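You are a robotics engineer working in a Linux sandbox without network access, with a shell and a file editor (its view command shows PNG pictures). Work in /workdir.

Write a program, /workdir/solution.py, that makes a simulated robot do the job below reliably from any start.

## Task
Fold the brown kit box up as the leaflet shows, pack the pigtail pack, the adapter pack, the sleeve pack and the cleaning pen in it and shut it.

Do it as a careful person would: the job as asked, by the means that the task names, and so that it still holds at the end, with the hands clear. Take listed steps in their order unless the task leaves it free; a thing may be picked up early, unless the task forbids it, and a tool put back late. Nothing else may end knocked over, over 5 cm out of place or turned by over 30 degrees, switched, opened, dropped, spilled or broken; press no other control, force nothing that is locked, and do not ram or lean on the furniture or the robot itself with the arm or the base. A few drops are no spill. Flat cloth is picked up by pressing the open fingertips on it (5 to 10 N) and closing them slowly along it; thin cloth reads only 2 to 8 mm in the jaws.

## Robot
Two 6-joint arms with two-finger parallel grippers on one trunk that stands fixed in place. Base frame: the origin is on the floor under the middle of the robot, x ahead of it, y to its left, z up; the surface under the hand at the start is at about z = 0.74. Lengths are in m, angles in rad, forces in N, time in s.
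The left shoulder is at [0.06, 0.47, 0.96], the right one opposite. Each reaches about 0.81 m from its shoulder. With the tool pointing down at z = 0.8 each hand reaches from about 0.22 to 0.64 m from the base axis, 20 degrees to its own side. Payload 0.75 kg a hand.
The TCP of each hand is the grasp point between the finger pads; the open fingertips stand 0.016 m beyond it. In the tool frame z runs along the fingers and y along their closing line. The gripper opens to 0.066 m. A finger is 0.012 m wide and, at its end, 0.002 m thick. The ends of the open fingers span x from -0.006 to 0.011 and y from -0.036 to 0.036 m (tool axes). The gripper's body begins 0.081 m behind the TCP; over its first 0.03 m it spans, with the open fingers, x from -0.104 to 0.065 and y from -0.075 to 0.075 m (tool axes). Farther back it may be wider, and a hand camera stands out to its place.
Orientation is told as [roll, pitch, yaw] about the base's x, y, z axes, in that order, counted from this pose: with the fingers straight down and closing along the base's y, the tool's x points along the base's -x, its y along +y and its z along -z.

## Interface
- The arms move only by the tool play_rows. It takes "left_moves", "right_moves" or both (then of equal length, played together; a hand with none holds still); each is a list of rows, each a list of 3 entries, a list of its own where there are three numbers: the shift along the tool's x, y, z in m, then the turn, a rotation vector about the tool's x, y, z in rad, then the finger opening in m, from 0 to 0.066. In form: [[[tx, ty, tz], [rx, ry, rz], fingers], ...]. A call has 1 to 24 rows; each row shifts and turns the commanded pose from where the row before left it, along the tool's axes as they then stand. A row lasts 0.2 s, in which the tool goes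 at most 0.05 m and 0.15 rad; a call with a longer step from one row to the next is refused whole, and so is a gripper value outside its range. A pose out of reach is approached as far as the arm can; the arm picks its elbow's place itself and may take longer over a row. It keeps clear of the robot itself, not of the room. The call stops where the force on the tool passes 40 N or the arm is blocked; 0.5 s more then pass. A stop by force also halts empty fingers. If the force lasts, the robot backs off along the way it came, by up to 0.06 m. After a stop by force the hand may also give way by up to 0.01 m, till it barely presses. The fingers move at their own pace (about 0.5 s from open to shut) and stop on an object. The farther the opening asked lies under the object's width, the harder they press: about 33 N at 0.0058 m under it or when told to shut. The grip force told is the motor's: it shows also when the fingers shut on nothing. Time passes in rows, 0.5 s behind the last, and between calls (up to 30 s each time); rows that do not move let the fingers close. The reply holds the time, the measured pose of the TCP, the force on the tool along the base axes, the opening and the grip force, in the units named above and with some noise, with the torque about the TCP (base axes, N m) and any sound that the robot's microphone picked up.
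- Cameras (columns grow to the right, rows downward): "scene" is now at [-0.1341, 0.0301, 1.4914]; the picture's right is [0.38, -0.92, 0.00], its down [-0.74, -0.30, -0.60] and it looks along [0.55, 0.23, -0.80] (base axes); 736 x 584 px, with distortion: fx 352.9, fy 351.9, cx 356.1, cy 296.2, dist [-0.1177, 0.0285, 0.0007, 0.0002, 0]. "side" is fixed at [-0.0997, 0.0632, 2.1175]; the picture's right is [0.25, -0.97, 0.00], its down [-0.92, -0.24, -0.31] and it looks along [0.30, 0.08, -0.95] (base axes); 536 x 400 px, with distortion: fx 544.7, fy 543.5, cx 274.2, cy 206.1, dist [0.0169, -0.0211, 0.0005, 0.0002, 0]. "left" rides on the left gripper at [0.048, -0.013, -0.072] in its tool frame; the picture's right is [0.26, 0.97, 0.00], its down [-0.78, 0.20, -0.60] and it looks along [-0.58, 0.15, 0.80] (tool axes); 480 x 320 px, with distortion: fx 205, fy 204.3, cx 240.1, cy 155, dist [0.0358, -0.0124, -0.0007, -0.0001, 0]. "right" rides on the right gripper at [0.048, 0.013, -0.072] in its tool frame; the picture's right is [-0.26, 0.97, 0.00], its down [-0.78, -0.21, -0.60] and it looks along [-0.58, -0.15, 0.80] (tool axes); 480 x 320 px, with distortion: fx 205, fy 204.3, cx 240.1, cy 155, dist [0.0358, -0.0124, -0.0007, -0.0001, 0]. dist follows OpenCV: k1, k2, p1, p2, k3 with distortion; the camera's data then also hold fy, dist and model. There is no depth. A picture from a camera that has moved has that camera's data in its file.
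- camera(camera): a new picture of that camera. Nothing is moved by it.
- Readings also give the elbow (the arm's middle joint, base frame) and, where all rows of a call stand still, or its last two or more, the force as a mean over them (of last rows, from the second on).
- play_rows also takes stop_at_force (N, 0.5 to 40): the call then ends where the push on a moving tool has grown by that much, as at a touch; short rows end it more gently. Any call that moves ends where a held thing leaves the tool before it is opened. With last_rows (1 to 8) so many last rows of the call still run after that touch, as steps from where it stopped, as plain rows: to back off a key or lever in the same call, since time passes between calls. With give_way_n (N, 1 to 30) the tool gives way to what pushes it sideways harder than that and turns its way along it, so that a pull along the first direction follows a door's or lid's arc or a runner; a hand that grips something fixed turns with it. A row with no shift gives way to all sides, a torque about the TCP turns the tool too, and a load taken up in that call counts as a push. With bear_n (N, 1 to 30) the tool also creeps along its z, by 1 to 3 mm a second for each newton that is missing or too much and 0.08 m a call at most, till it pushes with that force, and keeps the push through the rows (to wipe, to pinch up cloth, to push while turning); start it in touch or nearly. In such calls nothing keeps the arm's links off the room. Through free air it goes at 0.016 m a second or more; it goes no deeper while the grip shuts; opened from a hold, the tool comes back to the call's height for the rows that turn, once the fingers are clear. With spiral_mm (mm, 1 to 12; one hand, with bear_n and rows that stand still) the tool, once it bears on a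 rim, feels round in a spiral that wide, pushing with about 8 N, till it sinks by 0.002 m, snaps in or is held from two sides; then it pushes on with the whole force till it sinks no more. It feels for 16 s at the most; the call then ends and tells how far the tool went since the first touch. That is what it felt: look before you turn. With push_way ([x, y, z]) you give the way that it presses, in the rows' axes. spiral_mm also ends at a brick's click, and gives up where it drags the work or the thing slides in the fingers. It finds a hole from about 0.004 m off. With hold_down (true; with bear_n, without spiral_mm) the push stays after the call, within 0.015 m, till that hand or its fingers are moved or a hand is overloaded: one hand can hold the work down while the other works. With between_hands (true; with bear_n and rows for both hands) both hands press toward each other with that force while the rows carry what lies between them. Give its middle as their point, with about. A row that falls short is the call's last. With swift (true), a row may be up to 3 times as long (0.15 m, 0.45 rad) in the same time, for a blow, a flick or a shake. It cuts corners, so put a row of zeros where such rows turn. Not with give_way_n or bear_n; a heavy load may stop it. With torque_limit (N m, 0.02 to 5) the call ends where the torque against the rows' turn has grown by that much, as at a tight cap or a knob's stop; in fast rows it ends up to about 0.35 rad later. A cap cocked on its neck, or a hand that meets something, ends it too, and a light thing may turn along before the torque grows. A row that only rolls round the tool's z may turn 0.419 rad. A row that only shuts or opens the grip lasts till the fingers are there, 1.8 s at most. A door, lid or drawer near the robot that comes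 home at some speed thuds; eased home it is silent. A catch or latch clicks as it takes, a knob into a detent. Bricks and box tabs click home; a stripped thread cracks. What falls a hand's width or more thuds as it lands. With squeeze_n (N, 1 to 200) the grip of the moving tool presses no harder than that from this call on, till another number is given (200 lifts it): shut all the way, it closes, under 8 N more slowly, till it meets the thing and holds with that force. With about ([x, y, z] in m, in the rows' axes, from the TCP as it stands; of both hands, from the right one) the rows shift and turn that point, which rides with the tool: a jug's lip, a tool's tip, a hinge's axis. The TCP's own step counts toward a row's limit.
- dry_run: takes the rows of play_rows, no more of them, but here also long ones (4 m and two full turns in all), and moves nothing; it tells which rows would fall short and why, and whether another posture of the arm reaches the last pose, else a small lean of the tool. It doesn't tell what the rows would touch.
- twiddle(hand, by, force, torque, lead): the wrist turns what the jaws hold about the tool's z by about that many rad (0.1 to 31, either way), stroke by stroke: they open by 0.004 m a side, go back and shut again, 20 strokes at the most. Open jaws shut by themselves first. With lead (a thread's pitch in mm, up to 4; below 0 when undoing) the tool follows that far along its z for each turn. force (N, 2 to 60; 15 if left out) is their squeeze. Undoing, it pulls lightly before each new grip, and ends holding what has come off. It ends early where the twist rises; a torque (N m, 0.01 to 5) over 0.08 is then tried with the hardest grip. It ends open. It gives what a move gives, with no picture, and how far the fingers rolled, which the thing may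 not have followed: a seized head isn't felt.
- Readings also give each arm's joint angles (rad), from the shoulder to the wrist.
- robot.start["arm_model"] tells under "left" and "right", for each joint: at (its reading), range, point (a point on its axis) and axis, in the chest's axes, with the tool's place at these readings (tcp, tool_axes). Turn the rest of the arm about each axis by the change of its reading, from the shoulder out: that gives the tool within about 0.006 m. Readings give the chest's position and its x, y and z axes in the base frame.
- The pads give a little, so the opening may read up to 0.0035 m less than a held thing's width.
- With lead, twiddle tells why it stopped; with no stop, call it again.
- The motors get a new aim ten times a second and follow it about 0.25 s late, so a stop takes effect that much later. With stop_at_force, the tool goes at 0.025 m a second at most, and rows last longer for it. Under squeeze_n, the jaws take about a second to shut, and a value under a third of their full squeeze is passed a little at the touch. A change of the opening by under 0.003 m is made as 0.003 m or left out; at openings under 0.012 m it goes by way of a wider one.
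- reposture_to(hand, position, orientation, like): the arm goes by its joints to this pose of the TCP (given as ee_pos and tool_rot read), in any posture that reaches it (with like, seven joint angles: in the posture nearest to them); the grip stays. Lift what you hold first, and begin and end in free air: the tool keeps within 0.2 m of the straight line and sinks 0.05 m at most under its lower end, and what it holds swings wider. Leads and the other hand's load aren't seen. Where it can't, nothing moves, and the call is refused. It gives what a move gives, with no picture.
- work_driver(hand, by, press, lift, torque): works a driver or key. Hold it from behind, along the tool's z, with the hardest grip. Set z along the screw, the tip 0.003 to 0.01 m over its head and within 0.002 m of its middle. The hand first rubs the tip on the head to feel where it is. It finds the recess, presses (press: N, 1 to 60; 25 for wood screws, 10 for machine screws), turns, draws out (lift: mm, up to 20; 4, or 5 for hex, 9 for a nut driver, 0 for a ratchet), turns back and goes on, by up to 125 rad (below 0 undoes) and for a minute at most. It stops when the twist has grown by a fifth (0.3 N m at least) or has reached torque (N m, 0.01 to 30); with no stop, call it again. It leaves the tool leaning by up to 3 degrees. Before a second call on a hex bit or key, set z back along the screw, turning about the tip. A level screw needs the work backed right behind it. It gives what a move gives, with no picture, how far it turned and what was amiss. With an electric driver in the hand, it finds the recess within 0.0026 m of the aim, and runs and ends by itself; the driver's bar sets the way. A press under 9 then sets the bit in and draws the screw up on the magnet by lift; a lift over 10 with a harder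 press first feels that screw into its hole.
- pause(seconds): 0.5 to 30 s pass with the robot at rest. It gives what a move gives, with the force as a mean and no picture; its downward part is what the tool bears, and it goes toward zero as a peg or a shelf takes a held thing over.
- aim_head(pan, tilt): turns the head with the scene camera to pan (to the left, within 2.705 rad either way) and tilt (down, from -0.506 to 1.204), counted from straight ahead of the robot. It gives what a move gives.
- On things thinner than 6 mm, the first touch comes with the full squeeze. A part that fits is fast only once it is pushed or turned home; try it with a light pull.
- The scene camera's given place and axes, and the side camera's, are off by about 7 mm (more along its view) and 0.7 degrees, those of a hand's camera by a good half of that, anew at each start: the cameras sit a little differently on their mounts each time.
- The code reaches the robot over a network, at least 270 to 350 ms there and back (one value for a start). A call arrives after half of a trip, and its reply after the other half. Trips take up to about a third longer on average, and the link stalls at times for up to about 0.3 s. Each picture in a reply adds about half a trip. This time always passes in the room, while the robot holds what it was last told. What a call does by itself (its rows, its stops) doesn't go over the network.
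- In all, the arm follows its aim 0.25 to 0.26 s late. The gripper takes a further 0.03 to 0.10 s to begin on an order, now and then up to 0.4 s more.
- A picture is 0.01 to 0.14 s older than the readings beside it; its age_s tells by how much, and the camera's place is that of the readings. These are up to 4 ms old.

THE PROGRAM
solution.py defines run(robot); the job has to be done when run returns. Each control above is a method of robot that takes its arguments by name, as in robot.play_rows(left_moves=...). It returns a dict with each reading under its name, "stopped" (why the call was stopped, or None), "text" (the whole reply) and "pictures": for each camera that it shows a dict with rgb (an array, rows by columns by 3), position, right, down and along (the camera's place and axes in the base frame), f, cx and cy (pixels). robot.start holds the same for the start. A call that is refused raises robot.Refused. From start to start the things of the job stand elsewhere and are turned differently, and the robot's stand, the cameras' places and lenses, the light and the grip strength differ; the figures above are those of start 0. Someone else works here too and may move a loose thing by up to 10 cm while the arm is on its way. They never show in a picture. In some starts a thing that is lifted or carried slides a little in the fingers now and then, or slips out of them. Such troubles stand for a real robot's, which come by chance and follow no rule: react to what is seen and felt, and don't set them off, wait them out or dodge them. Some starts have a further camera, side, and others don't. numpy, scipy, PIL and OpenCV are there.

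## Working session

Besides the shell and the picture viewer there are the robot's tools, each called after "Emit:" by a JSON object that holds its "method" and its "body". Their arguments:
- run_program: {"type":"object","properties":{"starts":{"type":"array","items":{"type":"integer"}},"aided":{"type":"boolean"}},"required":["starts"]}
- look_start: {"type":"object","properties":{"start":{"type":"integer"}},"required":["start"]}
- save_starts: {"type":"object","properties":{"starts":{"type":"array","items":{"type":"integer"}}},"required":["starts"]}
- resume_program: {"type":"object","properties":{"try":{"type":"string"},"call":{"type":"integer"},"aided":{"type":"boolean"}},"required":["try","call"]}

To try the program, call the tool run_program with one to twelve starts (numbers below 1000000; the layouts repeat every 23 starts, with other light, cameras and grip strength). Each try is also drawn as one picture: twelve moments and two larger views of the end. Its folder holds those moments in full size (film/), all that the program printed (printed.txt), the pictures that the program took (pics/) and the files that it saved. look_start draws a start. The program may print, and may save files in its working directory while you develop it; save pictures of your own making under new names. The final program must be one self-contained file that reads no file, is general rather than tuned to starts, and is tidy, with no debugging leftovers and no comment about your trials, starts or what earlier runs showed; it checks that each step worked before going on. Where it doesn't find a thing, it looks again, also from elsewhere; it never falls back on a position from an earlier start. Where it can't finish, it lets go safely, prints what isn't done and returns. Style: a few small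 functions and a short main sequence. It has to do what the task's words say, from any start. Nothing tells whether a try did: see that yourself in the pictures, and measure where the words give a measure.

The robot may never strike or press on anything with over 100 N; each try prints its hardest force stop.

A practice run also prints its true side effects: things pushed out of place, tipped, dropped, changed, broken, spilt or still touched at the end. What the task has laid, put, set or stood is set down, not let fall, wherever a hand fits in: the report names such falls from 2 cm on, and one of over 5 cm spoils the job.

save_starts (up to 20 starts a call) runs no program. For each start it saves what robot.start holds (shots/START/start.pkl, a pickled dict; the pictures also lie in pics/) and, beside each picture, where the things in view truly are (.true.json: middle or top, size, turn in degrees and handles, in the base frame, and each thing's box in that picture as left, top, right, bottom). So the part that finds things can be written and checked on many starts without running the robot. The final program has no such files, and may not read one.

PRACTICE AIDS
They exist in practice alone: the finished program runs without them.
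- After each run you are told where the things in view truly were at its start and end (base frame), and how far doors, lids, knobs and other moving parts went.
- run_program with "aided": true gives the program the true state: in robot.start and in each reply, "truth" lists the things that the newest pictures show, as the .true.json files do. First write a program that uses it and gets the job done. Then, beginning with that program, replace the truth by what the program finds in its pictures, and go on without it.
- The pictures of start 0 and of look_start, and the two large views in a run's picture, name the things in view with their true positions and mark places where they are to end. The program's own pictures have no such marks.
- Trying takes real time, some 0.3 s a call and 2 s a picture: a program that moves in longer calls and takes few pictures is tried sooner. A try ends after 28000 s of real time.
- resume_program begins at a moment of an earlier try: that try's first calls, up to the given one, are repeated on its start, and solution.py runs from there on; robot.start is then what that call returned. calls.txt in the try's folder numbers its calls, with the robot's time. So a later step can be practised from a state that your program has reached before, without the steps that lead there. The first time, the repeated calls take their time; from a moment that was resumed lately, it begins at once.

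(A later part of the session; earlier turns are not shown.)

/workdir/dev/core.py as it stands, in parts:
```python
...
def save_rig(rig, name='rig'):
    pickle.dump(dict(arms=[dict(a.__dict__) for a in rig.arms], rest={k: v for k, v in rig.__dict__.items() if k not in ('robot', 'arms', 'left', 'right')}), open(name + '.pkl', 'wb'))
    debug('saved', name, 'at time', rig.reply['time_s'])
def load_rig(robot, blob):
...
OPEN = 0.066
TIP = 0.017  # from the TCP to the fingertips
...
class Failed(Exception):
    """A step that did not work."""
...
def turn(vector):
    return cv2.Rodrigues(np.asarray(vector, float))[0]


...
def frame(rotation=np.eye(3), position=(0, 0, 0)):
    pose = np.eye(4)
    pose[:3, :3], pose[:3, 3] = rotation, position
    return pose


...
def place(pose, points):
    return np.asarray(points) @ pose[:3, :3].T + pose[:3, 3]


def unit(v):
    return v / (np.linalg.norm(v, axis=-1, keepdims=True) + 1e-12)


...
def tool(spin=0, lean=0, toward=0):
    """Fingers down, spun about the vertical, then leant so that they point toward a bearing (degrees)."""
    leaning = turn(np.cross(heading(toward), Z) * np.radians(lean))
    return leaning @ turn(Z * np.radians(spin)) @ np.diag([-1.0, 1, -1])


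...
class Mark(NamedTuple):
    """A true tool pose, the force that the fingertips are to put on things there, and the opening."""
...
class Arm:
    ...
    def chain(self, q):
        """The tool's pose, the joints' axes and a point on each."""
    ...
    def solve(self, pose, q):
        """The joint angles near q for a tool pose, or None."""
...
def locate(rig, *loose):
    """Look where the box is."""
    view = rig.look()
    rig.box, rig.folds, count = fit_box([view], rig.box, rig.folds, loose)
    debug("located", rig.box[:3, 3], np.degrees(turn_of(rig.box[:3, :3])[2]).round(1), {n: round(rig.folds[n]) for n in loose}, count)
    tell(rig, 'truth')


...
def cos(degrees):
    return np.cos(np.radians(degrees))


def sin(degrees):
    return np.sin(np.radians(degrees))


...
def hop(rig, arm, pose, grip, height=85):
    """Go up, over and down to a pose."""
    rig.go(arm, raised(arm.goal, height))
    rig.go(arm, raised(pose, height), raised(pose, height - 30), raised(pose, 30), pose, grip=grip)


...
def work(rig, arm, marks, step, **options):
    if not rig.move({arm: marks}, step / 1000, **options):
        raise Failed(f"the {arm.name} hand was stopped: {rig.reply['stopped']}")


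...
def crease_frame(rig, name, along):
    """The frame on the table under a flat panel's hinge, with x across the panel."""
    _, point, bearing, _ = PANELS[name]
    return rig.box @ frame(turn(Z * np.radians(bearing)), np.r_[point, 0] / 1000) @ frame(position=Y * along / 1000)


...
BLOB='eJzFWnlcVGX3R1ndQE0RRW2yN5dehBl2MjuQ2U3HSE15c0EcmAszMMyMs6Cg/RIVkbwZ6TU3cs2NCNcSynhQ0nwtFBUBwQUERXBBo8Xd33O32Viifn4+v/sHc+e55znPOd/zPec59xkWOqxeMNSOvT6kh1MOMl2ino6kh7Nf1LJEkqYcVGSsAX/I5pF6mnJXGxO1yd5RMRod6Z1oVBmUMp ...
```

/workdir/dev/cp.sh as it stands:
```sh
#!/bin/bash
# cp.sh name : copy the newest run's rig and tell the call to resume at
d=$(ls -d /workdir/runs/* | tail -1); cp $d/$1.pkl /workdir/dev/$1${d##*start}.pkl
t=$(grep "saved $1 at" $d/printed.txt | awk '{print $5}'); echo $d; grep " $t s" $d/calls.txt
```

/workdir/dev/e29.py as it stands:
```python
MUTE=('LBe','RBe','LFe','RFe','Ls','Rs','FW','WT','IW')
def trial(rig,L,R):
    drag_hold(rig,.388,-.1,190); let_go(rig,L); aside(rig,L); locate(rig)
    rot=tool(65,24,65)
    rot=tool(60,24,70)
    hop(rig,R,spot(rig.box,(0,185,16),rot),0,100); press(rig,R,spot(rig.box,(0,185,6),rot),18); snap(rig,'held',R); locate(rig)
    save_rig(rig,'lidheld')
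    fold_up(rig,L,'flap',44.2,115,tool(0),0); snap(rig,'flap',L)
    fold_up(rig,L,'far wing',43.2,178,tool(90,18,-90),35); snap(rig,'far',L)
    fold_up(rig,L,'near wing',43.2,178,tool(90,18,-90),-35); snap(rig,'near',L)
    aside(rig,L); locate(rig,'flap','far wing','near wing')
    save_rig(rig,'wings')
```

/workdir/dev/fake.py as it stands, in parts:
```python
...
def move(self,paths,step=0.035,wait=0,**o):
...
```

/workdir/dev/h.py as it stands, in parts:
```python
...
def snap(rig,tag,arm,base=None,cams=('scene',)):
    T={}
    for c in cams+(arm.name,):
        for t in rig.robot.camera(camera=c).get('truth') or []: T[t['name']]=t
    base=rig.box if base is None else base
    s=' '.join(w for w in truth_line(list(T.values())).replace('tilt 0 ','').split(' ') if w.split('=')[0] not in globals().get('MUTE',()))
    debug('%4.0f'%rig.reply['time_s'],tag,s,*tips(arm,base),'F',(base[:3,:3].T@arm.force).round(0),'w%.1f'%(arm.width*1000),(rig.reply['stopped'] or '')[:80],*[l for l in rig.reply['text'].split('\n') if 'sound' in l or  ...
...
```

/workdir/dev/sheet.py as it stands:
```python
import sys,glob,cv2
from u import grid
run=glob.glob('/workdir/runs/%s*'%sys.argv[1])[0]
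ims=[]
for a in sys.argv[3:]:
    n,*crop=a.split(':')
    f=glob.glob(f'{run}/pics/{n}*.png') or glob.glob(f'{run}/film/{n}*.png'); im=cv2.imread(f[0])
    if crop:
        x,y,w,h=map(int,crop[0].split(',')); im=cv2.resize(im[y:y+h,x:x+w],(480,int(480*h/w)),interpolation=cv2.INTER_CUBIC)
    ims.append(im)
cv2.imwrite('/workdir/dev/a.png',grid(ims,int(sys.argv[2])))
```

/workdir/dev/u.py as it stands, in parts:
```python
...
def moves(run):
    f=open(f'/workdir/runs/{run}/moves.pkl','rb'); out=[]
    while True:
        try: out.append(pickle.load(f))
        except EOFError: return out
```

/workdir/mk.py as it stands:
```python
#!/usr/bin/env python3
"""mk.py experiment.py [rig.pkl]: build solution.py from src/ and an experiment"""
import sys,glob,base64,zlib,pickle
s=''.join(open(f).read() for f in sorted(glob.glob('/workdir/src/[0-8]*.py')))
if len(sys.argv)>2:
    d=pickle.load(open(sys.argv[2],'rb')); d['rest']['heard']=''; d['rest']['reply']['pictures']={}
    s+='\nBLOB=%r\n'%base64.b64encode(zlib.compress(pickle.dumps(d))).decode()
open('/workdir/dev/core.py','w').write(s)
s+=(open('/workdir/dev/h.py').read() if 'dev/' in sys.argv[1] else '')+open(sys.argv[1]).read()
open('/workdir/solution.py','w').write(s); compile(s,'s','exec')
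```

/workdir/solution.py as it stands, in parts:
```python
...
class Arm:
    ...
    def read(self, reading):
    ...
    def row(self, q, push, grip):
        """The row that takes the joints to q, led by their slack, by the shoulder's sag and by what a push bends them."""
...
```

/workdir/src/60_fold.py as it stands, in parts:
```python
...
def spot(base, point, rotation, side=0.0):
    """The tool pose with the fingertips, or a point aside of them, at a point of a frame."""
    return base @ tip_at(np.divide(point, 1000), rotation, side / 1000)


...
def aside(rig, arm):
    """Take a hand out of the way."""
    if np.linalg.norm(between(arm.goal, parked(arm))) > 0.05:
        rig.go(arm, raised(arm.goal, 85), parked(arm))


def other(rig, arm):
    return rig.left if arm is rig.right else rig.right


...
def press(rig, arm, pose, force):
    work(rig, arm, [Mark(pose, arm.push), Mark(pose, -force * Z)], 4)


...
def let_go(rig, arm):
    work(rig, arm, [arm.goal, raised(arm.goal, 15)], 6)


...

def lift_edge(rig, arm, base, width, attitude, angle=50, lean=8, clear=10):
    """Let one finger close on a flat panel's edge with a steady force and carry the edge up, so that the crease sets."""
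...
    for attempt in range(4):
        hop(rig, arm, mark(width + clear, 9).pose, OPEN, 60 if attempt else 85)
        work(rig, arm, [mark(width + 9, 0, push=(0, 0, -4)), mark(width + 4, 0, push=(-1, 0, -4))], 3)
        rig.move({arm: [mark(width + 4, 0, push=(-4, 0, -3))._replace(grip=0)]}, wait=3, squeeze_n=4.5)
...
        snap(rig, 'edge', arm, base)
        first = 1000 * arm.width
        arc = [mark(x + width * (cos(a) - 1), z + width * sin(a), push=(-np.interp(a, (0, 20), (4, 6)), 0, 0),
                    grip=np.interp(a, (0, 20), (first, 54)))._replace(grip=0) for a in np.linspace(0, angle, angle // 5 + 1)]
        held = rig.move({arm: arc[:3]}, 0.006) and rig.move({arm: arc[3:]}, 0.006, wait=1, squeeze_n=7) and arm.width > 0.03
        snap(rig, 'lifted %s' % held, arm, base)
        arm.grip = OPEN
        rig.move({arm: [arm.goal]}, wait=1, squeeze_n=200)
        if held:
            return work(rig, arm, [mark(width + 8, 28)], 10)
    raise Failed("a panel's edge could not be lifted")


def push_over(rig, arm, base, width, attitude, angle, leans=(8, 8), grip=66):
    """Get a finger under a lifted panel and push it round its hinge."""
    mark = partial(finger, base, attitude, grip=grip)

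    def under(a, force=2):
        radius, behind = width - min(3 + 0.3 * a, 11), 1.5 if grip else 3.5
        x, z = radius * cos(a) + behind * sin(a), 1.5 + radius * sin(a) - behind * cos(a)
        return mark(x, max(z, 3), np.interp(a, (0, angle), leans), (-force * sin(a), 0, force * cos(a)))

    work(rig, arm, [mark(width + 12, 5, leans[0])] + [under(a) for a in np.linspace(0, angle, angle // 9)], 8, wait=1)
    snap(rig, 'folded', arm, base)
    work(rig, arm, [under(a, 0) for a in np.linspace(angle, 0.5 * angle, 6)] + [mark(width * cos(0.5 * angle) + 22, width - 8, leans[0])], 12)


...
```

View /workdir/runs/063_start7/film.png

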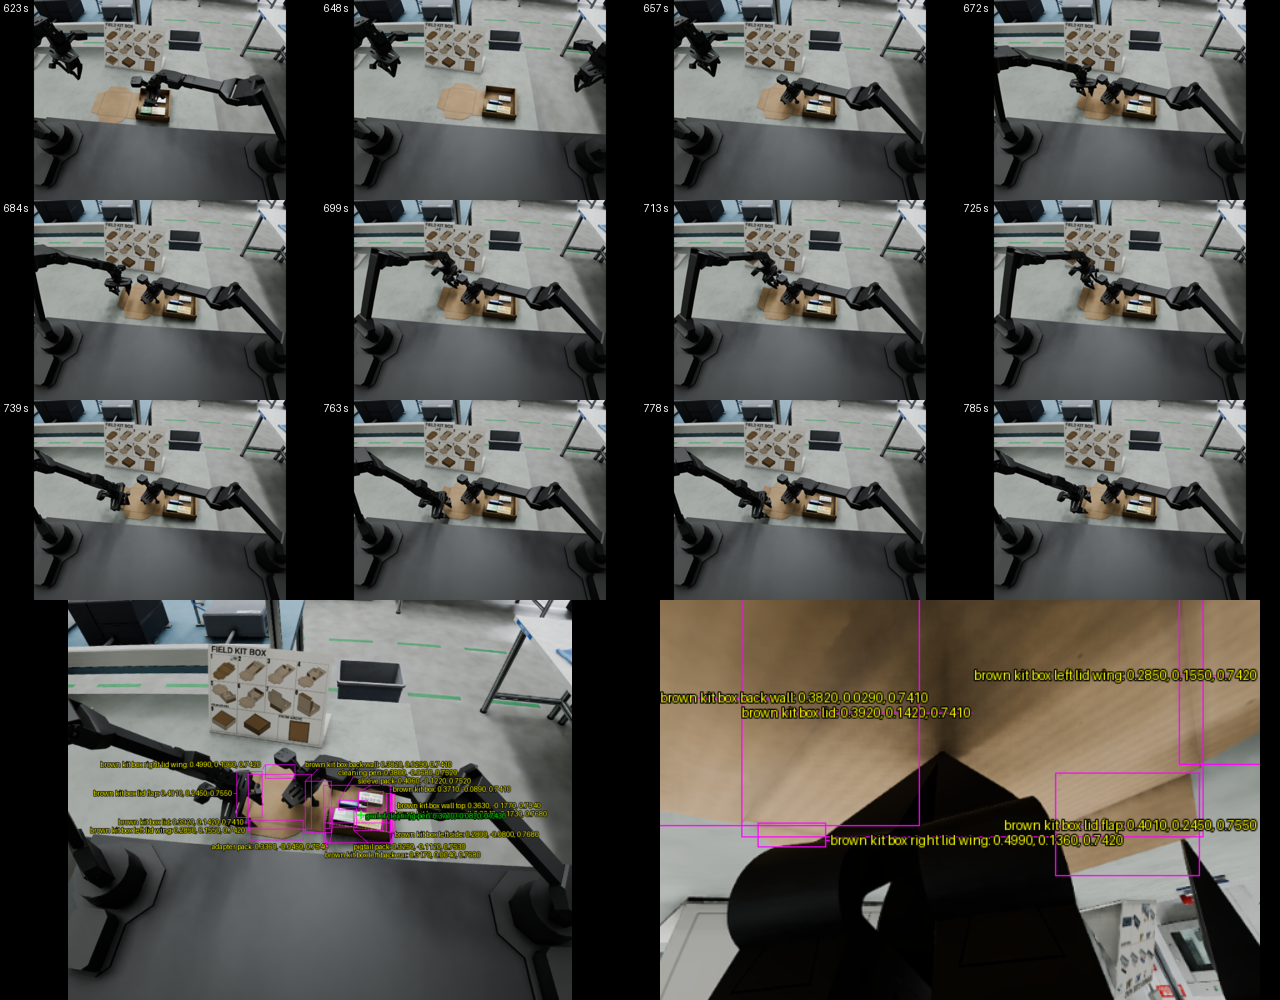

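```bash
cd /workdir && python3 dev/sheet.py 063 4 438:200,190,270,180 439 447:200,190,270,180 448 456:200,190,270,180 457 460:200,190,270,180 461 485:200,190,270,180 486 489:200,190,270,180 490 && python3 - <<'EOF'
import pickle,sys
sys.path.insert(0,'dev')
from core import *
f=open('runs/063_start7/moves.pkl','rb')
rig=load_rig(None,BLOB)
while True:
    try: m=pickle.load(f)
    except EOFError: break
    if 660<m['t']<742:
        a=m['arms']['left']; p=a['pose']; g=rig.left.chain(a['aim']+rig.left.offset)[0]; r=m['arms']['right']
        print(m['t'],list(m['n'].values()),(1000*place(np.linalg.solve(m['box'],p),Z*TIP)).round(1),(1000*place(np.linalg.solve(m['box'],g),Z*TIP)).round(1),a['push'].round(1),a['force'],(a['q']-a['aim']).round(3),'R',r['force'])
EOF
```

```text
662.6 [12] [ -1.5 338.2  12.7] [ -0.  339.8  13.6] [0. 0. 0.] [0.6 0.6 4.2] [ 0.002  0.003 -0.001  0.008  0.003 -0.002] R [ 0.7  1.2 21.9]
664.8 [6] [ -1.2 337.6   5.9] [ -0.  333.8   4.6] [-0. -1. -4.] [-10.6  11.5  17.2] [-0.009 -0.006  0.005  0.002  0.009  0.023] R [ 0.8  1.5 22. ]
666.7 [5] [  0.9 331.8   6. ] [ -0.  333.8   4.6] [-0.2 -4.  -3. ] [-2.   8.2  5.1] [ 0.003 -0.003 -0.001  0.003 -0.003  0.004] R [ 2.2  3.1 25.2]
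669.1 [3] [  0.3 331.4  11.2] [ -0.  332.8  13.3] [-0.2 -5.   0. ] [ 2.7  7.5 -8.2] [ 0.003  0.005  0.     0.001 -0.01  -0.001] R [ 2.1  3.1 24.8]
671.8 [9] [ -7.1 295.   42.7] [ -0.  319.3  39.3] [-0.3 -6.   0. ] [ 0.2  0.4 -4.9] [ 0.055 -0.001 -0.011  0.013 -0.012  0.004] R [ 2.3  4.2 24.3]
674.2 [3] [ -0.6 317.5  40.8] [ -0.  319.3  39.3] [0. 0. 0.] [ 2.2 -1.  -0.2] [ 0.003 -0.003 -0.     0.003  0.001  0.002] R [ 1.9  3.1 24.2]
675.5 [2] [ -2.1 335.   32.7] [ -0.  337.8  32.6] [0. 0. 0.] [ 6.2 -3.  -3.2] [ 0.007  0.    -0.001  0.003  0.004  0.006] R [ 2.3  3.3 24.3]
679.8 [17] [ 11.2 294.9  36.9] [ -0.  272.9  36.8] [-0.1 -1.8 -0.8] [-9.9 22.2  7.3] [-0.057 -0.004  0.007  0.001  0.007 -0.012] R [ 0.6  0.1 26.3]
683.3 [9] [ -2.2 328.2  39.5] [ -0.  331.4  40.8] [0. 0. 0.] [ 5.5 -3.3 -3.7] [ 0.007  0.002  0.003  0.006 -0.005  0.002] R [ 1.6  1.7 25.2]
685.4 [2] [ -0.2 328.9  84.4] [ -0.  331.4  85. ] [0. 0. 0.] [-0.3 -1.  -3.9] [ 0.003  0.003 -0.002  0.007 -0.003 -0.003] R [ 1.7  1.3 25.1]
689.4 [16] [106.5 279.5  13.1] [107.8 280.   13.6] [0. 0. 0.] [2.  0.  3.2] [ 0.001 -0.003  0.008  0.003 -0.006  0.005] R [ 1.6  2.4 25.5]
691.5 [6] [104.2 279.8   7.6] [101.8 280.    4.6] [-1.  0. -4.] [10.  -3.6 -0.1] [-0.003 -0.006  0.002  0.007 -0.006 -0.005] R [ 0.5  0.5 25.9]
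693.3 [5] [102.2 281.    7.3] [101.8 280.    4.6] [-4.   0.2 -3. ] [16.  -3.2 -2.8] [-0.004 -0.007  0.005  0.007  0.001 -0.007] R [ 0.7 -0.2 27.1]
695.7 [3] [101.4 281.4  14.2] [103.3 280.   14.5] [-5.   0.2  0. ] [ 8.5  0.1 -6.5] [-0.004  0.004 -0.005  0.005  0.017  0.   ] R [ 0.4 -0.7 27.7]
698.3 [9] [ 68.9 264.2  36.6] [ 90.2 280.   39.9] [-6.   0.3  0. ] [ 9.2 -5.6 -4.3] [ 0.041  0.004  0.009  0.008  0.031 -0.002] R [ 0.1  1.2 25.2]
700.6 [3] [ 90.8 277.3  40.8] [ 90.2 280.   39.9] [0. 0. 0.] [ 2.  -0.3 -5.2] [ 0.003  0.003 -0.009  0.003  0.005  0.003] R [ 1.   0.1 25.9]
701.6 [1] [ 90.9 276.1  60.5] [ 90.2 280.   60. ] [0. 0. 0.] [ 2.7 -1.1 -4.4] [ 0.004  0.005 -0.01   0.009  0.002 -0.007] R [ 1.1  0.6 26.8]
703.2 [4] [106.8 278.9  11.7] [107.8 280.   13.6] [0. 0. 0.] [-2.8  1.1  3.1] [-0.     0.008 -0.007  0.006  0.008 -0.   ] R [ 0.7  0.8 25.9]
705.2 [6] [105.5 279.1   7.6] [101.8 280.    4.6] [-1.  0. -4.] [11.8 -3.2  0.2] [-0.003  0.001 -0.013  0.004  0.005 -0.001] R [-0.3 -0.5 27.3]
707.0 [5] [101.3 279.6   7.7] [101.8 280.    4.6] [-4.   0.2 -3. ] [12.3 -2.1 -2.6] [-0.002 -0.003 -0.003  0.005  0.012 -0.007] R [ 0.3 -1.6 26.5]
709.5 [3] [ 99.8 280.5  15. ] [101.9 280.   14.9] [-5.   0.2  0. ] [17.4 -3.7 -7.6] [-0.002  0.001 -0.     0.006  0.011  0.001] R [-0.5 -0.2 27.2]
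712.3 [9] [ 66.8 264.3  36.7] [ 88.5 280.   40.2] [-6.   0.3  0. ] [ 6.4 -3.3 -5.2] [ 0.04   0.006  0.008  0.01   0.034 -0.004] R [ 1.1  0.6 26.9]
714.6 [3] [ 88.6 277.1  41.5] [ 88.5 280.   40.2] [0. 0. 0.] [ 1.3 -0.4 -4. ] [ 0.003  0.    -0.004  0.005  0.001  0.   ] R [-0.2 -1.2 26.8]
715.8 [2] [105.  277.8  32.1] [105.8 280.   32.6] [0. 0. 0.] [-8.1  4.9  1.5] [ 0.002  0.001  0.003  0.008 -0.005 -0.003] R [-0.2  0.6 27.3]
721.4 [24] [ 20.1 276.    9.6] [ 22.5 280.    8.7] [-0.1  0.  -2. ] [-2.1  1.7  9.9] [ 0.008  0.    -0.003  0.005  0.005  0.004] R [ 1.1  2.4 24.9]
724.8 [8] [ 75.9 277.1  39.6] [ 77.4 280.   39.8] [0. 0. 0.] [-6.8  3.1  1.5] [ 0.006  0.001 -0.     0.002 -0.001 -0.002] R [-0.4  0.1 25.9]
727.0 [2] [ 76.7 276.9  85.4] [ 77.4 280.   85. ] [0. 0. 0.] [ 1.3 -0.7 -4.3] [ 0.003  0.002 -0.003  0.009  0.001 -0.005] R [ 0.6 -0.5 25.2]
729.6 [9] [-111.2  277.9   14.1] [-107.8  280.    13.6] [0. 0. 0.] [ 1.  -0.8  2.4] [ 0.011 -0.004  0.005  0.016 -0.004 -0.017] R [-0.4  0.3 26.6]
731.6 [6] [-112.6  278.4    4.6] [-101.8  280.     4.6] [ 1. -0. -4.] [-14.5  14.5  23.8] [ 0.016 -0.007  0.013  0.009  0.016 -0.024] R [ 0.3  2.6 24.5]
733.5 [5] [-101.5  279.3    6.1] [-101.8  280.     4.6] [ 4.  -0.2 -3. ] [-11.5   3.8   4.9] [ 0.005 -0.005  0.002 -0.014 -0.006  0.021] R [ 1.6  0.4 25.9]
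736.4 [3] [-87.3 284.   15.5] [-102.7  280.    13.1] [ 5.  -0.2  0. ] [ 0.6 -2.9 -4. ] [-0.027  0.001 -0.007  0.025 -0.028 -0.022] R [-0.1 -0.3 25.8]
739.1 [9] [-69.8 283.5  42.7] [-89.7 280.   38.5] [ 6.  -0.3  0. ] [-0.9 -1.2 -4.4] [-0.034  0.003 -0.016  0.007 -0.028 -0.008] R [-0.9  0.5 26.2]
741.5 [3] [-90.4 278.5  39.1] [-89.7 280.   38.5] [0. 0. 0.] [ 0.7 -1.7 -2. ] [ 0.004 -0.001 -0.002 -0.001  0.001  0.004] R [ 1.  -0.4 25.8]
```

View /workdir/dev/a.png

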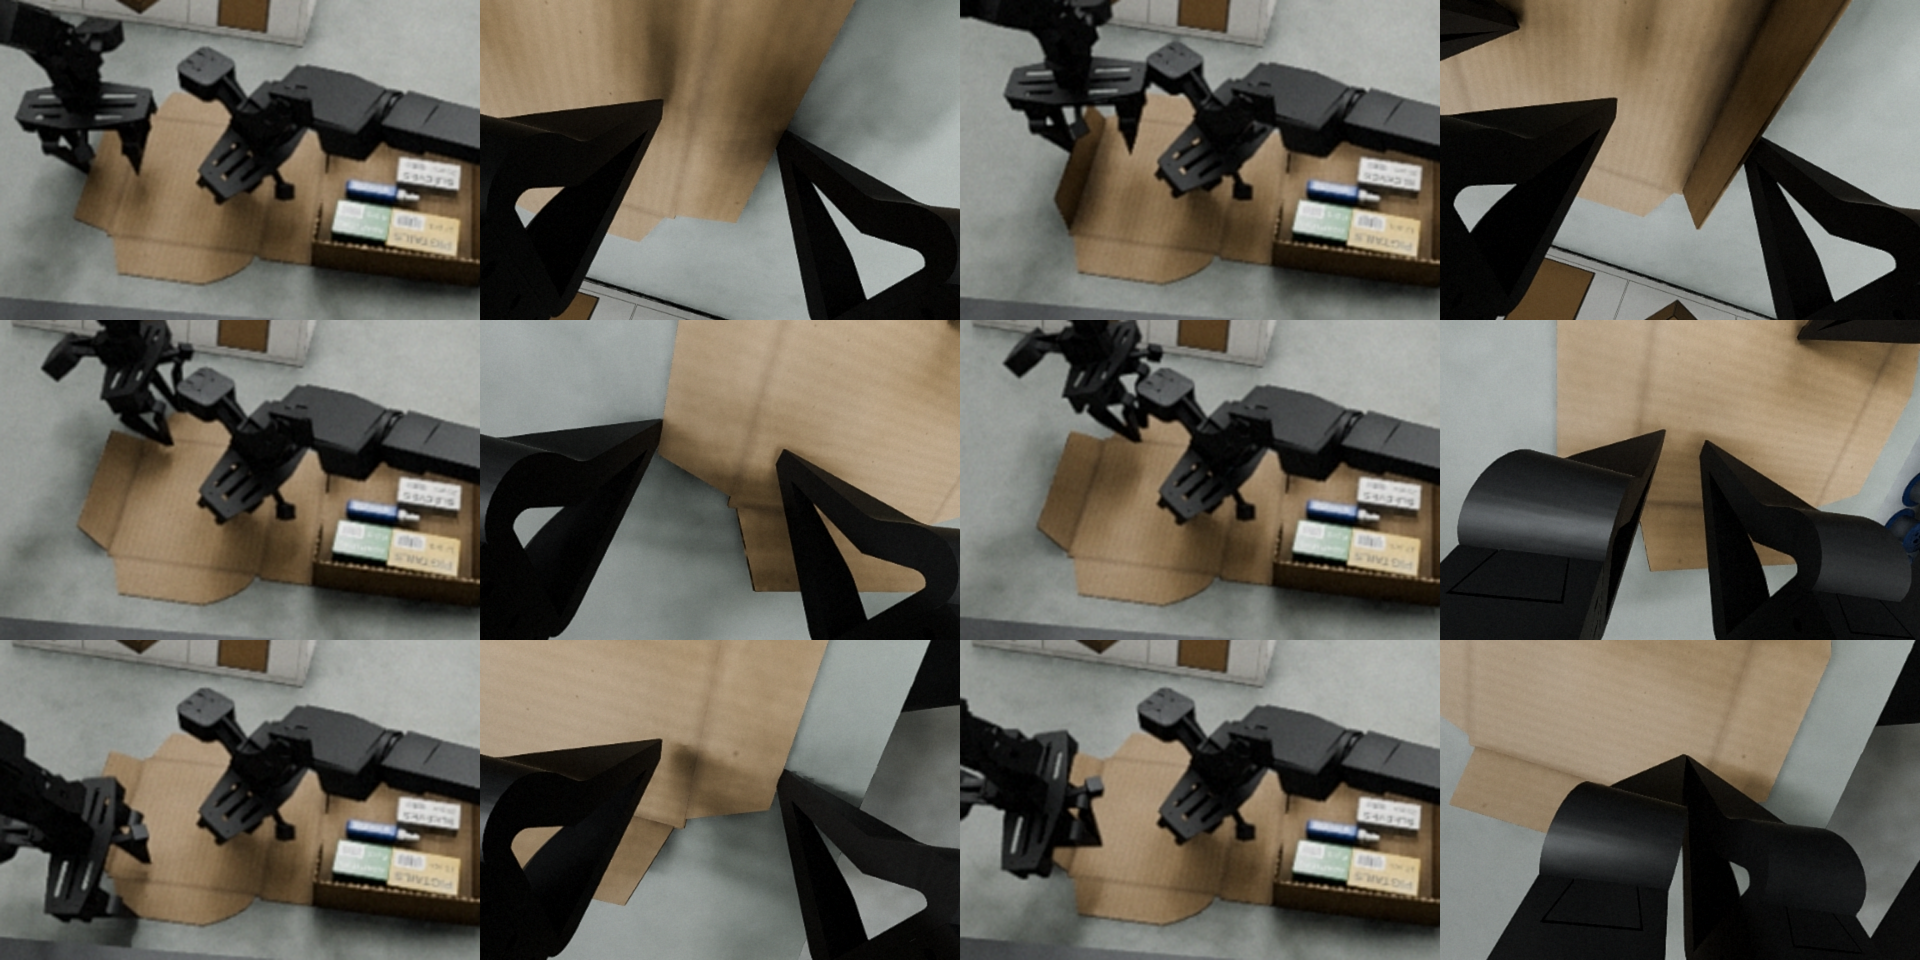

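```bash
cd /workdir && dev/cp.sh lidheld; cat > dev/e30.py <<'EOF'
MUTE=('LBe','RBe','LFe','RFe','Ls','Rs','FW','WT','IW')
def lift2(rig, arm, base, width, attitude, angle=45, lean=4, clear=10, way=None):
    mark = partial(finger, base, attitude, lean=lean)
    hop(rig, arm, mark(width + clear, 9).pose, OPEN, 85)
    work(rig, arm, [mark(width + 7, 0, push=(0, 0, -3))], 3)
    snap(rig,'down',arm,base)
    rig.move({arm: [mark(width + 4, 0, push=(-5, 0, -3))._replace(grip=0)]}, wait=3, squeeze_n=5)
    x, _, z = 1000 * place(np.linalg.solve(base, arm.pose), (0, arm.width / 2 * np.sign(attitude[0, 1]), TIP))
    snap(rig, 'edge', arm, base)
    first = 1000 * arm.width
    for a in (5,10,20,30,45):
        m=mark(x + width * (cos(a) - 1), z + width * sin(a), push=(-np.interp(a, (0, 20), (5, 6)), 0, 0), grip=np.interp(a, (0, 20), (first, 54)))._replace(grip=0)
        rig.move({arm:[m]},.006); snap(rig,str(a),arm,base)
    arm.grip = OPEN
    rig.move({arm: [arm.goal]}, wait=1, squeeze_n=200)
    work(rig, arm, [mark(width + 8, 28)], 10); snap(rig,'end',arm,base)
def trial(rig,L,R):
    lift2(rig,L,crease_frame(rig,'near wing',-38),43.2,tool(-90))
    base=rig.box@frame(turn(Z*np.radians(40)),(.1305,.295,0))@frame(position=-.0432*X)
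    lift2(rig,L,base,43.2,tool(90))
    lift2(rig,L,crease_frame(rig,'flap',0),44.2,tool(-90),lean=15)
EOF
./mk.py dev/e30.py dev/lidheld7.pkl && dev/fake.py
```

```text
/workdir/runs/063_start7
368 656.2 s play_rows
ok, about 51 s
```

Emit:
{"method": "resume_program", "body": {"try": "063_start7", "call": 368, "aided": true}}

```text
start 7: the program ran to its end; ended at 734 s after 81 calls; force stops 0; side effects: kit box lid is still touched; picture: runs/064_start7/film.png
truly, at the start (base frame, m): brown kit box middle [0.398, 0.134, 0.741], turned 4.0 degrees; pigtail pack middle [0.546, -0.128, 0.75], turned 83.0 degrees; brown kit box inside top [0.398, 0.136, 0.743], turned 4.0 degrees; adapter pack middle [0.391, -0.226, 0.751], turned 18.0 degrees; sleeve pack middle [0.463, -0.126, 0.749], turned 102.0 degrees; cleaning pen middle [0.318, -0.105, 0.749], turned -67.0 degrees; brown kit box left side middle [0.28, 0.125, 0.741], turned to 0.0 degrees (shut 90.0, open 0.0); brown kit box inner wall middle [0.411, -0.043, 0.741], turned to -0.0 degrees (shut 90.0, open 0.0); brown kit box left back ear middle [0.271, 0.242, 0.741], turned to 0.0 degrees (shut 90.0, open 0.0); brown kit box back wall middle [0.389, 0.252, 0.741], turned to -0.0 degrees (shut 90.0, open 0.0); brown kit box left front ear middle [0.289, 0.008, 0.741], turned to -0.0 degrees (shut 90.0, open 0.0); brown kit box wall top middle [0.409, -0.013, 0.741], turned to -0.0 degrees (shut 90.0, open 0.0); brown kit box front wall middle [0.407, 0.016, 0.741], turned to -0.0 degrees (shut 90.0, open 0.0); brown kit box right side middle [0.515, 0.143, 0.741], turned to 0.0 degrees (shut 90.0, open 0.0); brown kit box right back ear middle [0.506, 0.261, 0.741], turned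 to 0.0 degrees (shut 90.0, open 0.0); brown kit box left lid wing middle [0.272, 0.36, 0.741], turned to 0.0 degrees (shut 90.0, open 0.0)
truly, at the end (base frame, m): brown kit box middle [0.381, -0.094, 0.741], turned -5.0 degrees; pigtail pack middle [0.334, -0.116, 0.753], turned 81.0 degrees; brown kit box inside top [0.381, -0.092, 0.743], turned -5.0 degrees; adapter pack middle [0.345, -0.05, 0.754], turned 81.0 degrees; sleeve pack middle [0.415, -0.127, 0.752], turned 83.0 degrees; cleaning pen middle [0.389, -0.073, 0.752], turned -97.0 degrees; brown kit box lid middle [0.402, 0.136, 0.741], turned to 0.0 degrees (shut 90.0, open 0.0); brown kit box lid flap middle [0.412, 0.244, 0.743], turned to 4.3 degrees (shut 90.0, open 0.0); brown kit box back wall middle [0.392, 0.024, 0.741], turned to -0.0 degrees (shut 90.0, open 0.0); brown kit box left back ear middle [0.327, -0.001, 0.768], turned to 92.0 degrees (shut 90.0, open 0.0); brown kit box left lid wing middle [0.295, 0.15, 0.742], turned to 0.1 degrees (shut 90.0, open 0.0); brown kit box right lid wing middle [0.51, 0.13, 0.742], turned to 0.7 degrees (shut 90.0, open 0.0); brown kit box left side middle [0.289, -0.085, 0.768], turned to 89.6 degrees (shut 90.0, open 0.0); brown kit box right side middle [0.472, -0.102, 0.768], turned to 89.6 degrees (shut 90.0, open 0.0); brown kit box inner wall middle [0.373, -0.178, 0.768], turned to 85.9 degrees (shut 90.0, open 0.0); brown kit box wall top middle [0.372, -0.182, 0.794], turned to 93.4 degrees (shut 90.0, open 0.0)
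truly, parts that move: brown kit box left side turns from 90 (shut) to 0 (open) degrees: 0 at the start, 0 to 89.6 on the way, 89.6 at the end; brown kit box inner wall turns from 90 (shut) to 0 (open) degrees: -0 at the start, -0 to 85.9 on the way, 85.9 at the end; brown kit box left back ear turns from 90 (shut) to 0 (open) degrees: 0 at the start, 0 to 92 on the way, 92 at the end; brown kit box back wall turns from 90 (shut) to 0 (open) degrees: -0 at the start, -0 to -0 on the way, -0 at the end; brown kit box left front ear turns from 90 (shut) to 0 (open) degrees: -0 at the start, -0 to -0 on the way, -0 at the end; brown kit box wall top turns from 90 (shut) to 0 (open) degrees: -0 at the start, -0 to 93.4 on the way, 93.4 at the end; brown kit box front wall turns from 90 (shut) to 0 (open) degrees: -0 at the start, -0 to 89.5 on the way, 89.5 at the end; brown kit box right side turns from 90 (shut) to 0 (open) degrees: 0 at the start, 0 to 89.7 on the way, 89.6 at the end
6  0. ] F [12. -6.  9.] w61.1 
 668 5 box [0.374, -0.086, 0.741] yaw -4.0 | Lw=3 [-16.4   1.9   5.8] [44.5  1.7  1.5] F [ 8.  0. -8.] w61.1 
 670 10 box [0.374, -0.086, 0.741] yaw -4.0 | Lw=7 [-16.9   2.    9.2] [44.1  1.9  5. ] F [ 7.  1. -8.] w61.1 
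 674 20 box [0.374, -0.086, 0.741] yaw -4.0 | [-21.5  -1.5  22.3] [17.3 -0.2 18.6] F [-2.  2. -5.] w39.0 
 676 30 box [0.373, -0.086, 0.741] yaw -4.0 | [-7.4 -1.3 27. ] [ 0.3 -1.1 26.3] F [ 0.  0. -5.] w7.8 
 678 45 box [0.373, -0.086, 0.741] yaw -4.0 | [-10.3  -1.4  35.1] [-10.3  -1.4  35.1] F [ 0. -0. -5.] w0.0 
 682 end box [0.373, -0.086, 0.741] yaw -4.0 | [-14.5   2.   32. ] [51.4  2.  27.3] F [-4.  5. -5.] w66.0 
 688 down box [0.381, -0.094, 0.741] yaw -5.0 | [48.1 -1.   1.9] [-17.5  -1.5   6.8] F [-3. 11. 11.] w65.8 
 691 edge box [0.381, -0.094, 0.742] yaw -5.0 | [41.6 -1.   1.4] [-17.2  -1.6   5.8] F [ 9. -3.  5.] w59.0 
 693 5 box [0.381, -0.094, 0.741] yaw -5.0 | Rw=3 [40.6  0.8  3.4] [-18.5   0.2   7.7] F [ 13. -11.  -7.] w59.3 
 695 10 box [0.381, -0.094, 0.741] yaw -5.0 | Rw=1 [ -5.1 -12.    5.8] [-59.7  -8.4  10.9] F [-0. -4. -5.] w54.9 
 698 20 box [0.381, -0.094, 0.741] yaw -5.0 | Rw=1 [-26.7  -9.9  15.9] [-36.2  -9.3  16.9] F [ 3. -4. -4.] w9.6 
 700 30 box [0.381, -0.094, 0.741] yaw -5.0 | Rw=1 [-33.3 -11.   22.6] [-33.3 -11.   22.6] F [  4. -11.  -5.] w0.0 
 702 45 box [0.381, -0.094, 0.741] yaw -5.0 | Rw=1 [-36.1  -7.6  27.7] [-36.1  -7.6  27.7] F [  5. -12.  -8.] w0.0 
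 706 end box [0.381, -0.094, 0.741] yaw -5.0 | Rw=1 [52.6 -0.6 28.2] [-13.   -1.1  33. ] F [-3. 10.  1.] w65.8 
 715 down box [0.381, -0.094, 0.741] yaw -5.0 | Rw=1 [-14.2   3.1  19.5] [49.2  3.8  2. ] F [ 5.  8. 16.] w65.8 
 718 edge box [0.381, -0.094, 0.741] yaw -5.0 | Rw=1 [-14.2   0.7  17.1] [42.5  2.   1.7] F [13.  8. 16.] w58.8 
 720 5 box [0.381, -0.094, 0.742] yaw -5.0 | Fl=4 Rw=1 [-15.3   2.8  18.3] [37.5  2.1  4.4] F [ 8. -0. -7.] w54.6 
 722 10 box [0.381, -0.094, 0.741] yaw -5.0 | Fl=7 Rw=1 [-16.    2.9  20.9] [37.   2.1  6.9] F [ 8. -0. -8.] w54.9 
 724 20 box [0.381, -0.094, 0.741] yaw -5.0 | Fl=15 Rw=1 [-17.    2.8  27.5] [36.2  2.1 13.1] F [ 8. -3. -8.] w55.1 
 727 30 box [0.381, -0.094, 0.741] yaw -5.0 | Fl=4 Rw=1 [-32.7   9.   39.5] [ 4.1  7.4 29.1] F [-3. -4. -4.] w38.2 
 729 45 box [0.381, -0.094, 0.741] yaw -5.0 | Fl=4 Rw=1 [-20.6   8.3  42.1] [-19.8   8.3  41.9] F [ 0. -1. -5.] w0.8 
 733 end box [0.381, -0.094, 0.741] yaw -5.0 | Fl=4 Rw=1 [-15.    1.8  43.7] [48.5  2.2 26.4] F [-4. -7. -4.] w65.8
```

```bash
cd /workdir && cat $(ls -d runs/* | tail -1)/printed.txt | head -8
```

```text
 664 down box [0.374, -0.086, 0.741] yaw -3.0 | [-14.    0.8   4.2] [51.8  0.  -0.1] F [ 6. -6.  9.] w66.0 
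 666 edge box [0.374, -0.086, 0.741] yaw -4.0 | [-16.4   2.1   4.3] [44.5  1.6  0. ] F [12. -6.  9.] w61.1 
 668 5 box [0.374, -0.086, 0.741] yaw -4.0 | Lw=3 [-16.4   1.9   5.8] [44.5  1.7  1.5] F [ 8.  0. -8.] w61.1 
 670 10 box [0.374, -0.086, 0.741] yaw -4.0 | Lw=7 [-16.9   2.    9.2] [44.1  1.9  5. ] F [ 7.  1. -8.] w61.1 
 674 20 box [0.374, -0.086, 0.741] yaw -4.0 | [-21.5  -1.5  22.3] [17.3 -0.2 18.6] F [-2.  2. -5.] w39.0 
 676 30 box [0.373, -0.086, 0.741] yaw -4.0 | [-7.4 -1.3 27. ] [ 0.3 -1.1 26.3] F [ 0.  0. -5.] w7.8 
 678 45 box [0.373, -0.086, 0.741] yaw -4.0 | [-10.3  -1.4  35.1] [-10.3  -1.4  35.1] F [ 0. -0. -5.] w0.0 
 682 end box [0.373, -0.086, 0.741] yaw -4.0 | [-14.5   2.   32. ] [51.4  2.  27.3] F [-4.  5. -5.] w66.0 
```

```bash
cd /workdir && cat > dev/fake.py <<'EOF'
#!/usr/bin/env python3
"""run solution.py without a robot: only plans, and tells the closest approach to joint limits, the other hand and the platform"""
import sys,os,numpy as np
os.makedirs('/tmp/fake',exist_ok=True); os.chdir('/tmp/fake')
G={'__name__':'s'}; exec(compile(open('/workdir/solution.py').read(),'solution.py','exec'),G)
rows=[0]
def balls(arm,q,g):
    pose,axes,pts=arm.chain(q+arm.offset); h=g*500; s=1 if arm.name=='right' else -1
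    B=[(0,k*(h+y),z,r) for k in(-1,1) for y,z,r in((2,14,3),(6,-2,7),(10,-18,11),(15,-36,16),(18,-58,20))]
    B+=[(x,y,-97,17) for y in(-60,-30,0,30,60) for x in(-12,12)]+[(-83,y,z,20) for y in(-5,5) for z in(-98,-108)]+[(-50,0,-110,15),(53,13*s,-78,14),(35,13*s,-95,10)]+[(0,0,z,34) for z in(-130,-165,-200)]
    B=np.array(B)/1000; P=G['place'](pose,B[:,:3]); w=G['place'](pose,(0,0,-.2))
    F=np.array([w+(pts[2]-w)*t for t in np.linspace(0,1,8)])
    return np.vstack([P,F]),np.r_[B[:,3],[.035]*8]
def where():
    f=sys._getframe(2); o=[]
    while f.f_code.co_name not in('run','<module>'): o.append('%s:%d'%(f.f_code.co_name,f.f_lineno)); f=f.f_back
    return '<'.join(o)
def move(self,paths,step=0.035,wait=0,**o):
    plans={a:a.plan(m,step) for a,m in paths.items()}; n=max(map(len,plans.values())); worst=gap=plat=leaf=9
    for k in range(n):
        for arm,plan in plans.items():
            arm.sq=o.get("squeeze_n",getattr(arm,"sq",200)); q,p,g=plan[min(k,len(plan)-1)]
            arm.row(q,p,g); c=arm.solve(arm.command,q)
            worst=min(worst,-1 if c is None else (np.ptp(arm.limits,axis=1)/2-np.abs(c-arm.limits.mean(1))).min())
            arm.q=arm.aim; arm.width=.056 if arm.grip==0 and getattr(arm,"sq",200)<100 else arm.grip
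        (A,ra),(B,rb)=S=[balls(a,a.aim,a.width) for a in self.arms]
        gap=min(gap,(np.linalg.norm(A[:,None]-B,axis=2)-ra[:,None]-rb).min())
        for P,r in S:
            plat=min(plat,(np.hypot(np.maximum(P[:,0]-.16,0),np.maximum(P[:,2]-.83,0))-r).min())
            if getattr(self,'leaflet',None) is not None: leaf=min(leaf,(G['off_leaflet'](self,P)*.866-r).min())
    for tag,v,lim in(('LIMIT',worst,.005),('GAP',gap,.02),('PLATFORM',plat,.008),('LEAFLET',leaf,.008)):
        if v<lim: print(tag,round(v,3),[a.name for a in plans],where())
    rows[0]+=n+wait+4; self.reply=dict(self.reply,stopped=None)
    return True
G['Rig'].move=move; G['Rig'].settle=lambda *a:None
class Robot:
    def __getattr__(s,n): return lambda **k:{}
for n in ('tell','locate','save_rig','say','snap','ang','things')+tuple(sys.argv[1:]): G[n]=lambda *a,**k:None
G['debug']=lambda *a:print(*a) if a[0]=='FAILED' else None
G['run'](Robot()); print('ok, about %d s'%(rows[0]*.2))
EOF
dev/fake.py; ./mk.py dev/e29.py dev/packed7.pkl && dev/fake.py
```

```text
GAP 0.019 ['left'] lift2:1211<trial:1216
GAP 0.017 ['left'] lift2:1211<trial:1216
GAP 0.014 ['left'] lift2:1211<trial:1216
GAP 0.014 ['left'] lift2:1213<trial:1216
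GAP 0.018 ['left'] work:875<lift2:1214<trial:1216
GAP 0.001 ['left'] go:316<hop:861<lift2:1202<trial:1218
GAP 0.019 ['left'] lift2:1211<trial:1218
GAP 0.018 ['left'] lift2:1211<trial:1218
GAP 0.014 ['left'] lift2:1211<trial:1218
GAP 0.011 ['left'] lift2:1211<trial:1218
GAP 0.004 ['left'] lift2:1211<trial:1218
GAP 0.004 ['left'] lift2:1213<trial:1218
GAP 0.012 ['left'] work:875<lift2:1214<trial:1218
ok, about 51 s
GAP -0.012 ['left'] work:875<push_over:960<fold_up:968<trial:1206
GAP -0.012 ['left'] work:875<push_over:962<fold_up:968<trial:1206
ok, about 98 s
```

```bash
cd /workdir && python3 - <<'EOF'
s=open('src/60_fold.py').read()
a=s.index('def lift_edge'); b=s.index('def push_over')
s=s[:a]+'''def lift_edge(rig, arm, base, width, attitude, angle=45, lean=5, clear=8, force=9):
    """Let one finger close on a flat panel's edge with a steady force and carry the edge up, so that the crease sets."""
    mark, holder = partial(finger, base, attitude, lean=lean), other(rig, arm)
    easy = Mark(holder.goal, holder.push)
    braced = Mark(holder.goal, holder.push + 0.5 * force * base[:3, 0])
    for attempt in range(4):
        hop(rig, arm, mark(width + clear, 9).pose, OPEN, 60 if attempt else 85)
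        work(rig, arm, [mark(width + clear, 0, push=(0, 0, -3))], 3)
        rig.move({arm: [mark(width + 4, 0, push=(-4, 0, -3))._replace(grip=0)]}, wait=3, squeeze_n=4.5)
        x, _, z = 1000 * place(np.linalg.solve(base, arm.pose), (0, arm.width / 2 * np.sign(attitude[0, 1]), TIP))
        snap(rig, 'edge', arm, base)
        first = 1000 * arm.width
        arc = [mark(x + width * (cos(a) - 1), z + width * sin(a), push=(-force, 0, 0), grip=np.interp(a, (0, 20), (first, 56)))._replace(grip=0)
               for a in np.linspace(0, angle, angle // 5 + 1)]
        rig.move({holder: [braced]})
        held = rig.move({arm: [arc[0]._replace(push=arc[0].push - 2 * Z)]}, wait=1, squeeze_n=force)
        snap(rig, 'firm', arm, base)
        held = held and rig.move({arm: arc[1:]}, 0.006, wait=1) and arm.width > 0.03
        snap(rig, 'lifted %s' % held, arm, base)
        arm.grip = OPEN
        rig.move({arm: [arm.goal], holder: [easy]}, wait=1, squeeze_n=200)
        if held:
            return work(rig, arm, [mark(width + 8, 28)], 10)
    raise Failed("a panel's edge could not be lifted")


'''+s[b:]
open('src/60_fold.py','w').write(s)
open('dev/e30.py','w').write('''MUTE=('LBe','RBe','LFe','RFe','Ls','Rs','FW','WT','IW')
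def hold_lid(rig,x):
    R=rig.right; rot=tool(70,35,80)
    hop(rig,R,spot(rig.box,(x,218,16),rot),0,85); press(rig,R,spot(rig.box,(x,218,6),rot),18); locate(rig)
def trial(rig,L,R):
    let_go(rig,R)
    for s,name in ((-1,'near wing'),(1,'far wing')):
        hold_lid(rig,-50*s)
        lift_edge(rig,L,crease_frame(rig,name,10*s),43.2,tool(90*s)); snap(rig,'set',L)
        push_over(rig,L,crease_frame(rig,name,28*s),43.2,tool(90*s,30,-90*s),178); rig.folds[name]=92
        aside(rig,L); let_go(rig,R); snap(rig,name,L)
    hold_lid(rig,0)
    lift_edge(rig,L,crease_frame(rig,'flap',0),44.2,tool(-90),lean=20); snap(rig,'set',L)
    push_over(rig,L,crease_frame(rig,'flap',0),44.2,tool(-90),115,(25,45)); rig.folds['flap']=58
    aside(rig,L); locate(rig,'flap','far wing','near wing')
    save_rig(rig,'wings')
''')
EOF
./mk.py dev/e30.py dev/lidheld7.pkl && dev/fake.py
```

```text
FAILED the right hand does not reach [0.442 0.12  0.809]
ok, about 3 s
```

```bash
cd /workdir && python3 - <<'EOF'
s=open('dev/e30.py').read()
s=s.replace("    let_go(rig,R)\n    for","    d=np.array([.005,-.035,0]); p=R.goal; f=18*(.3*unit(d)-Z)\n    work(rig,R,[Mark(p,f),Mark(frame(position=d)@p,f),Mark(frame(position=d)@p,-16*Z)],8); rig.box=frame(position=d)@rig.box\n    let_go(rig,R); aside(rig,R); locate(rig)\n    for")
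open('dev/e30.py','w').write(s)
EOF
./mk.py dev/e30.py dev/lidheld7.pkl && dev/fake.py
```

```text
ok, about 120 s
```

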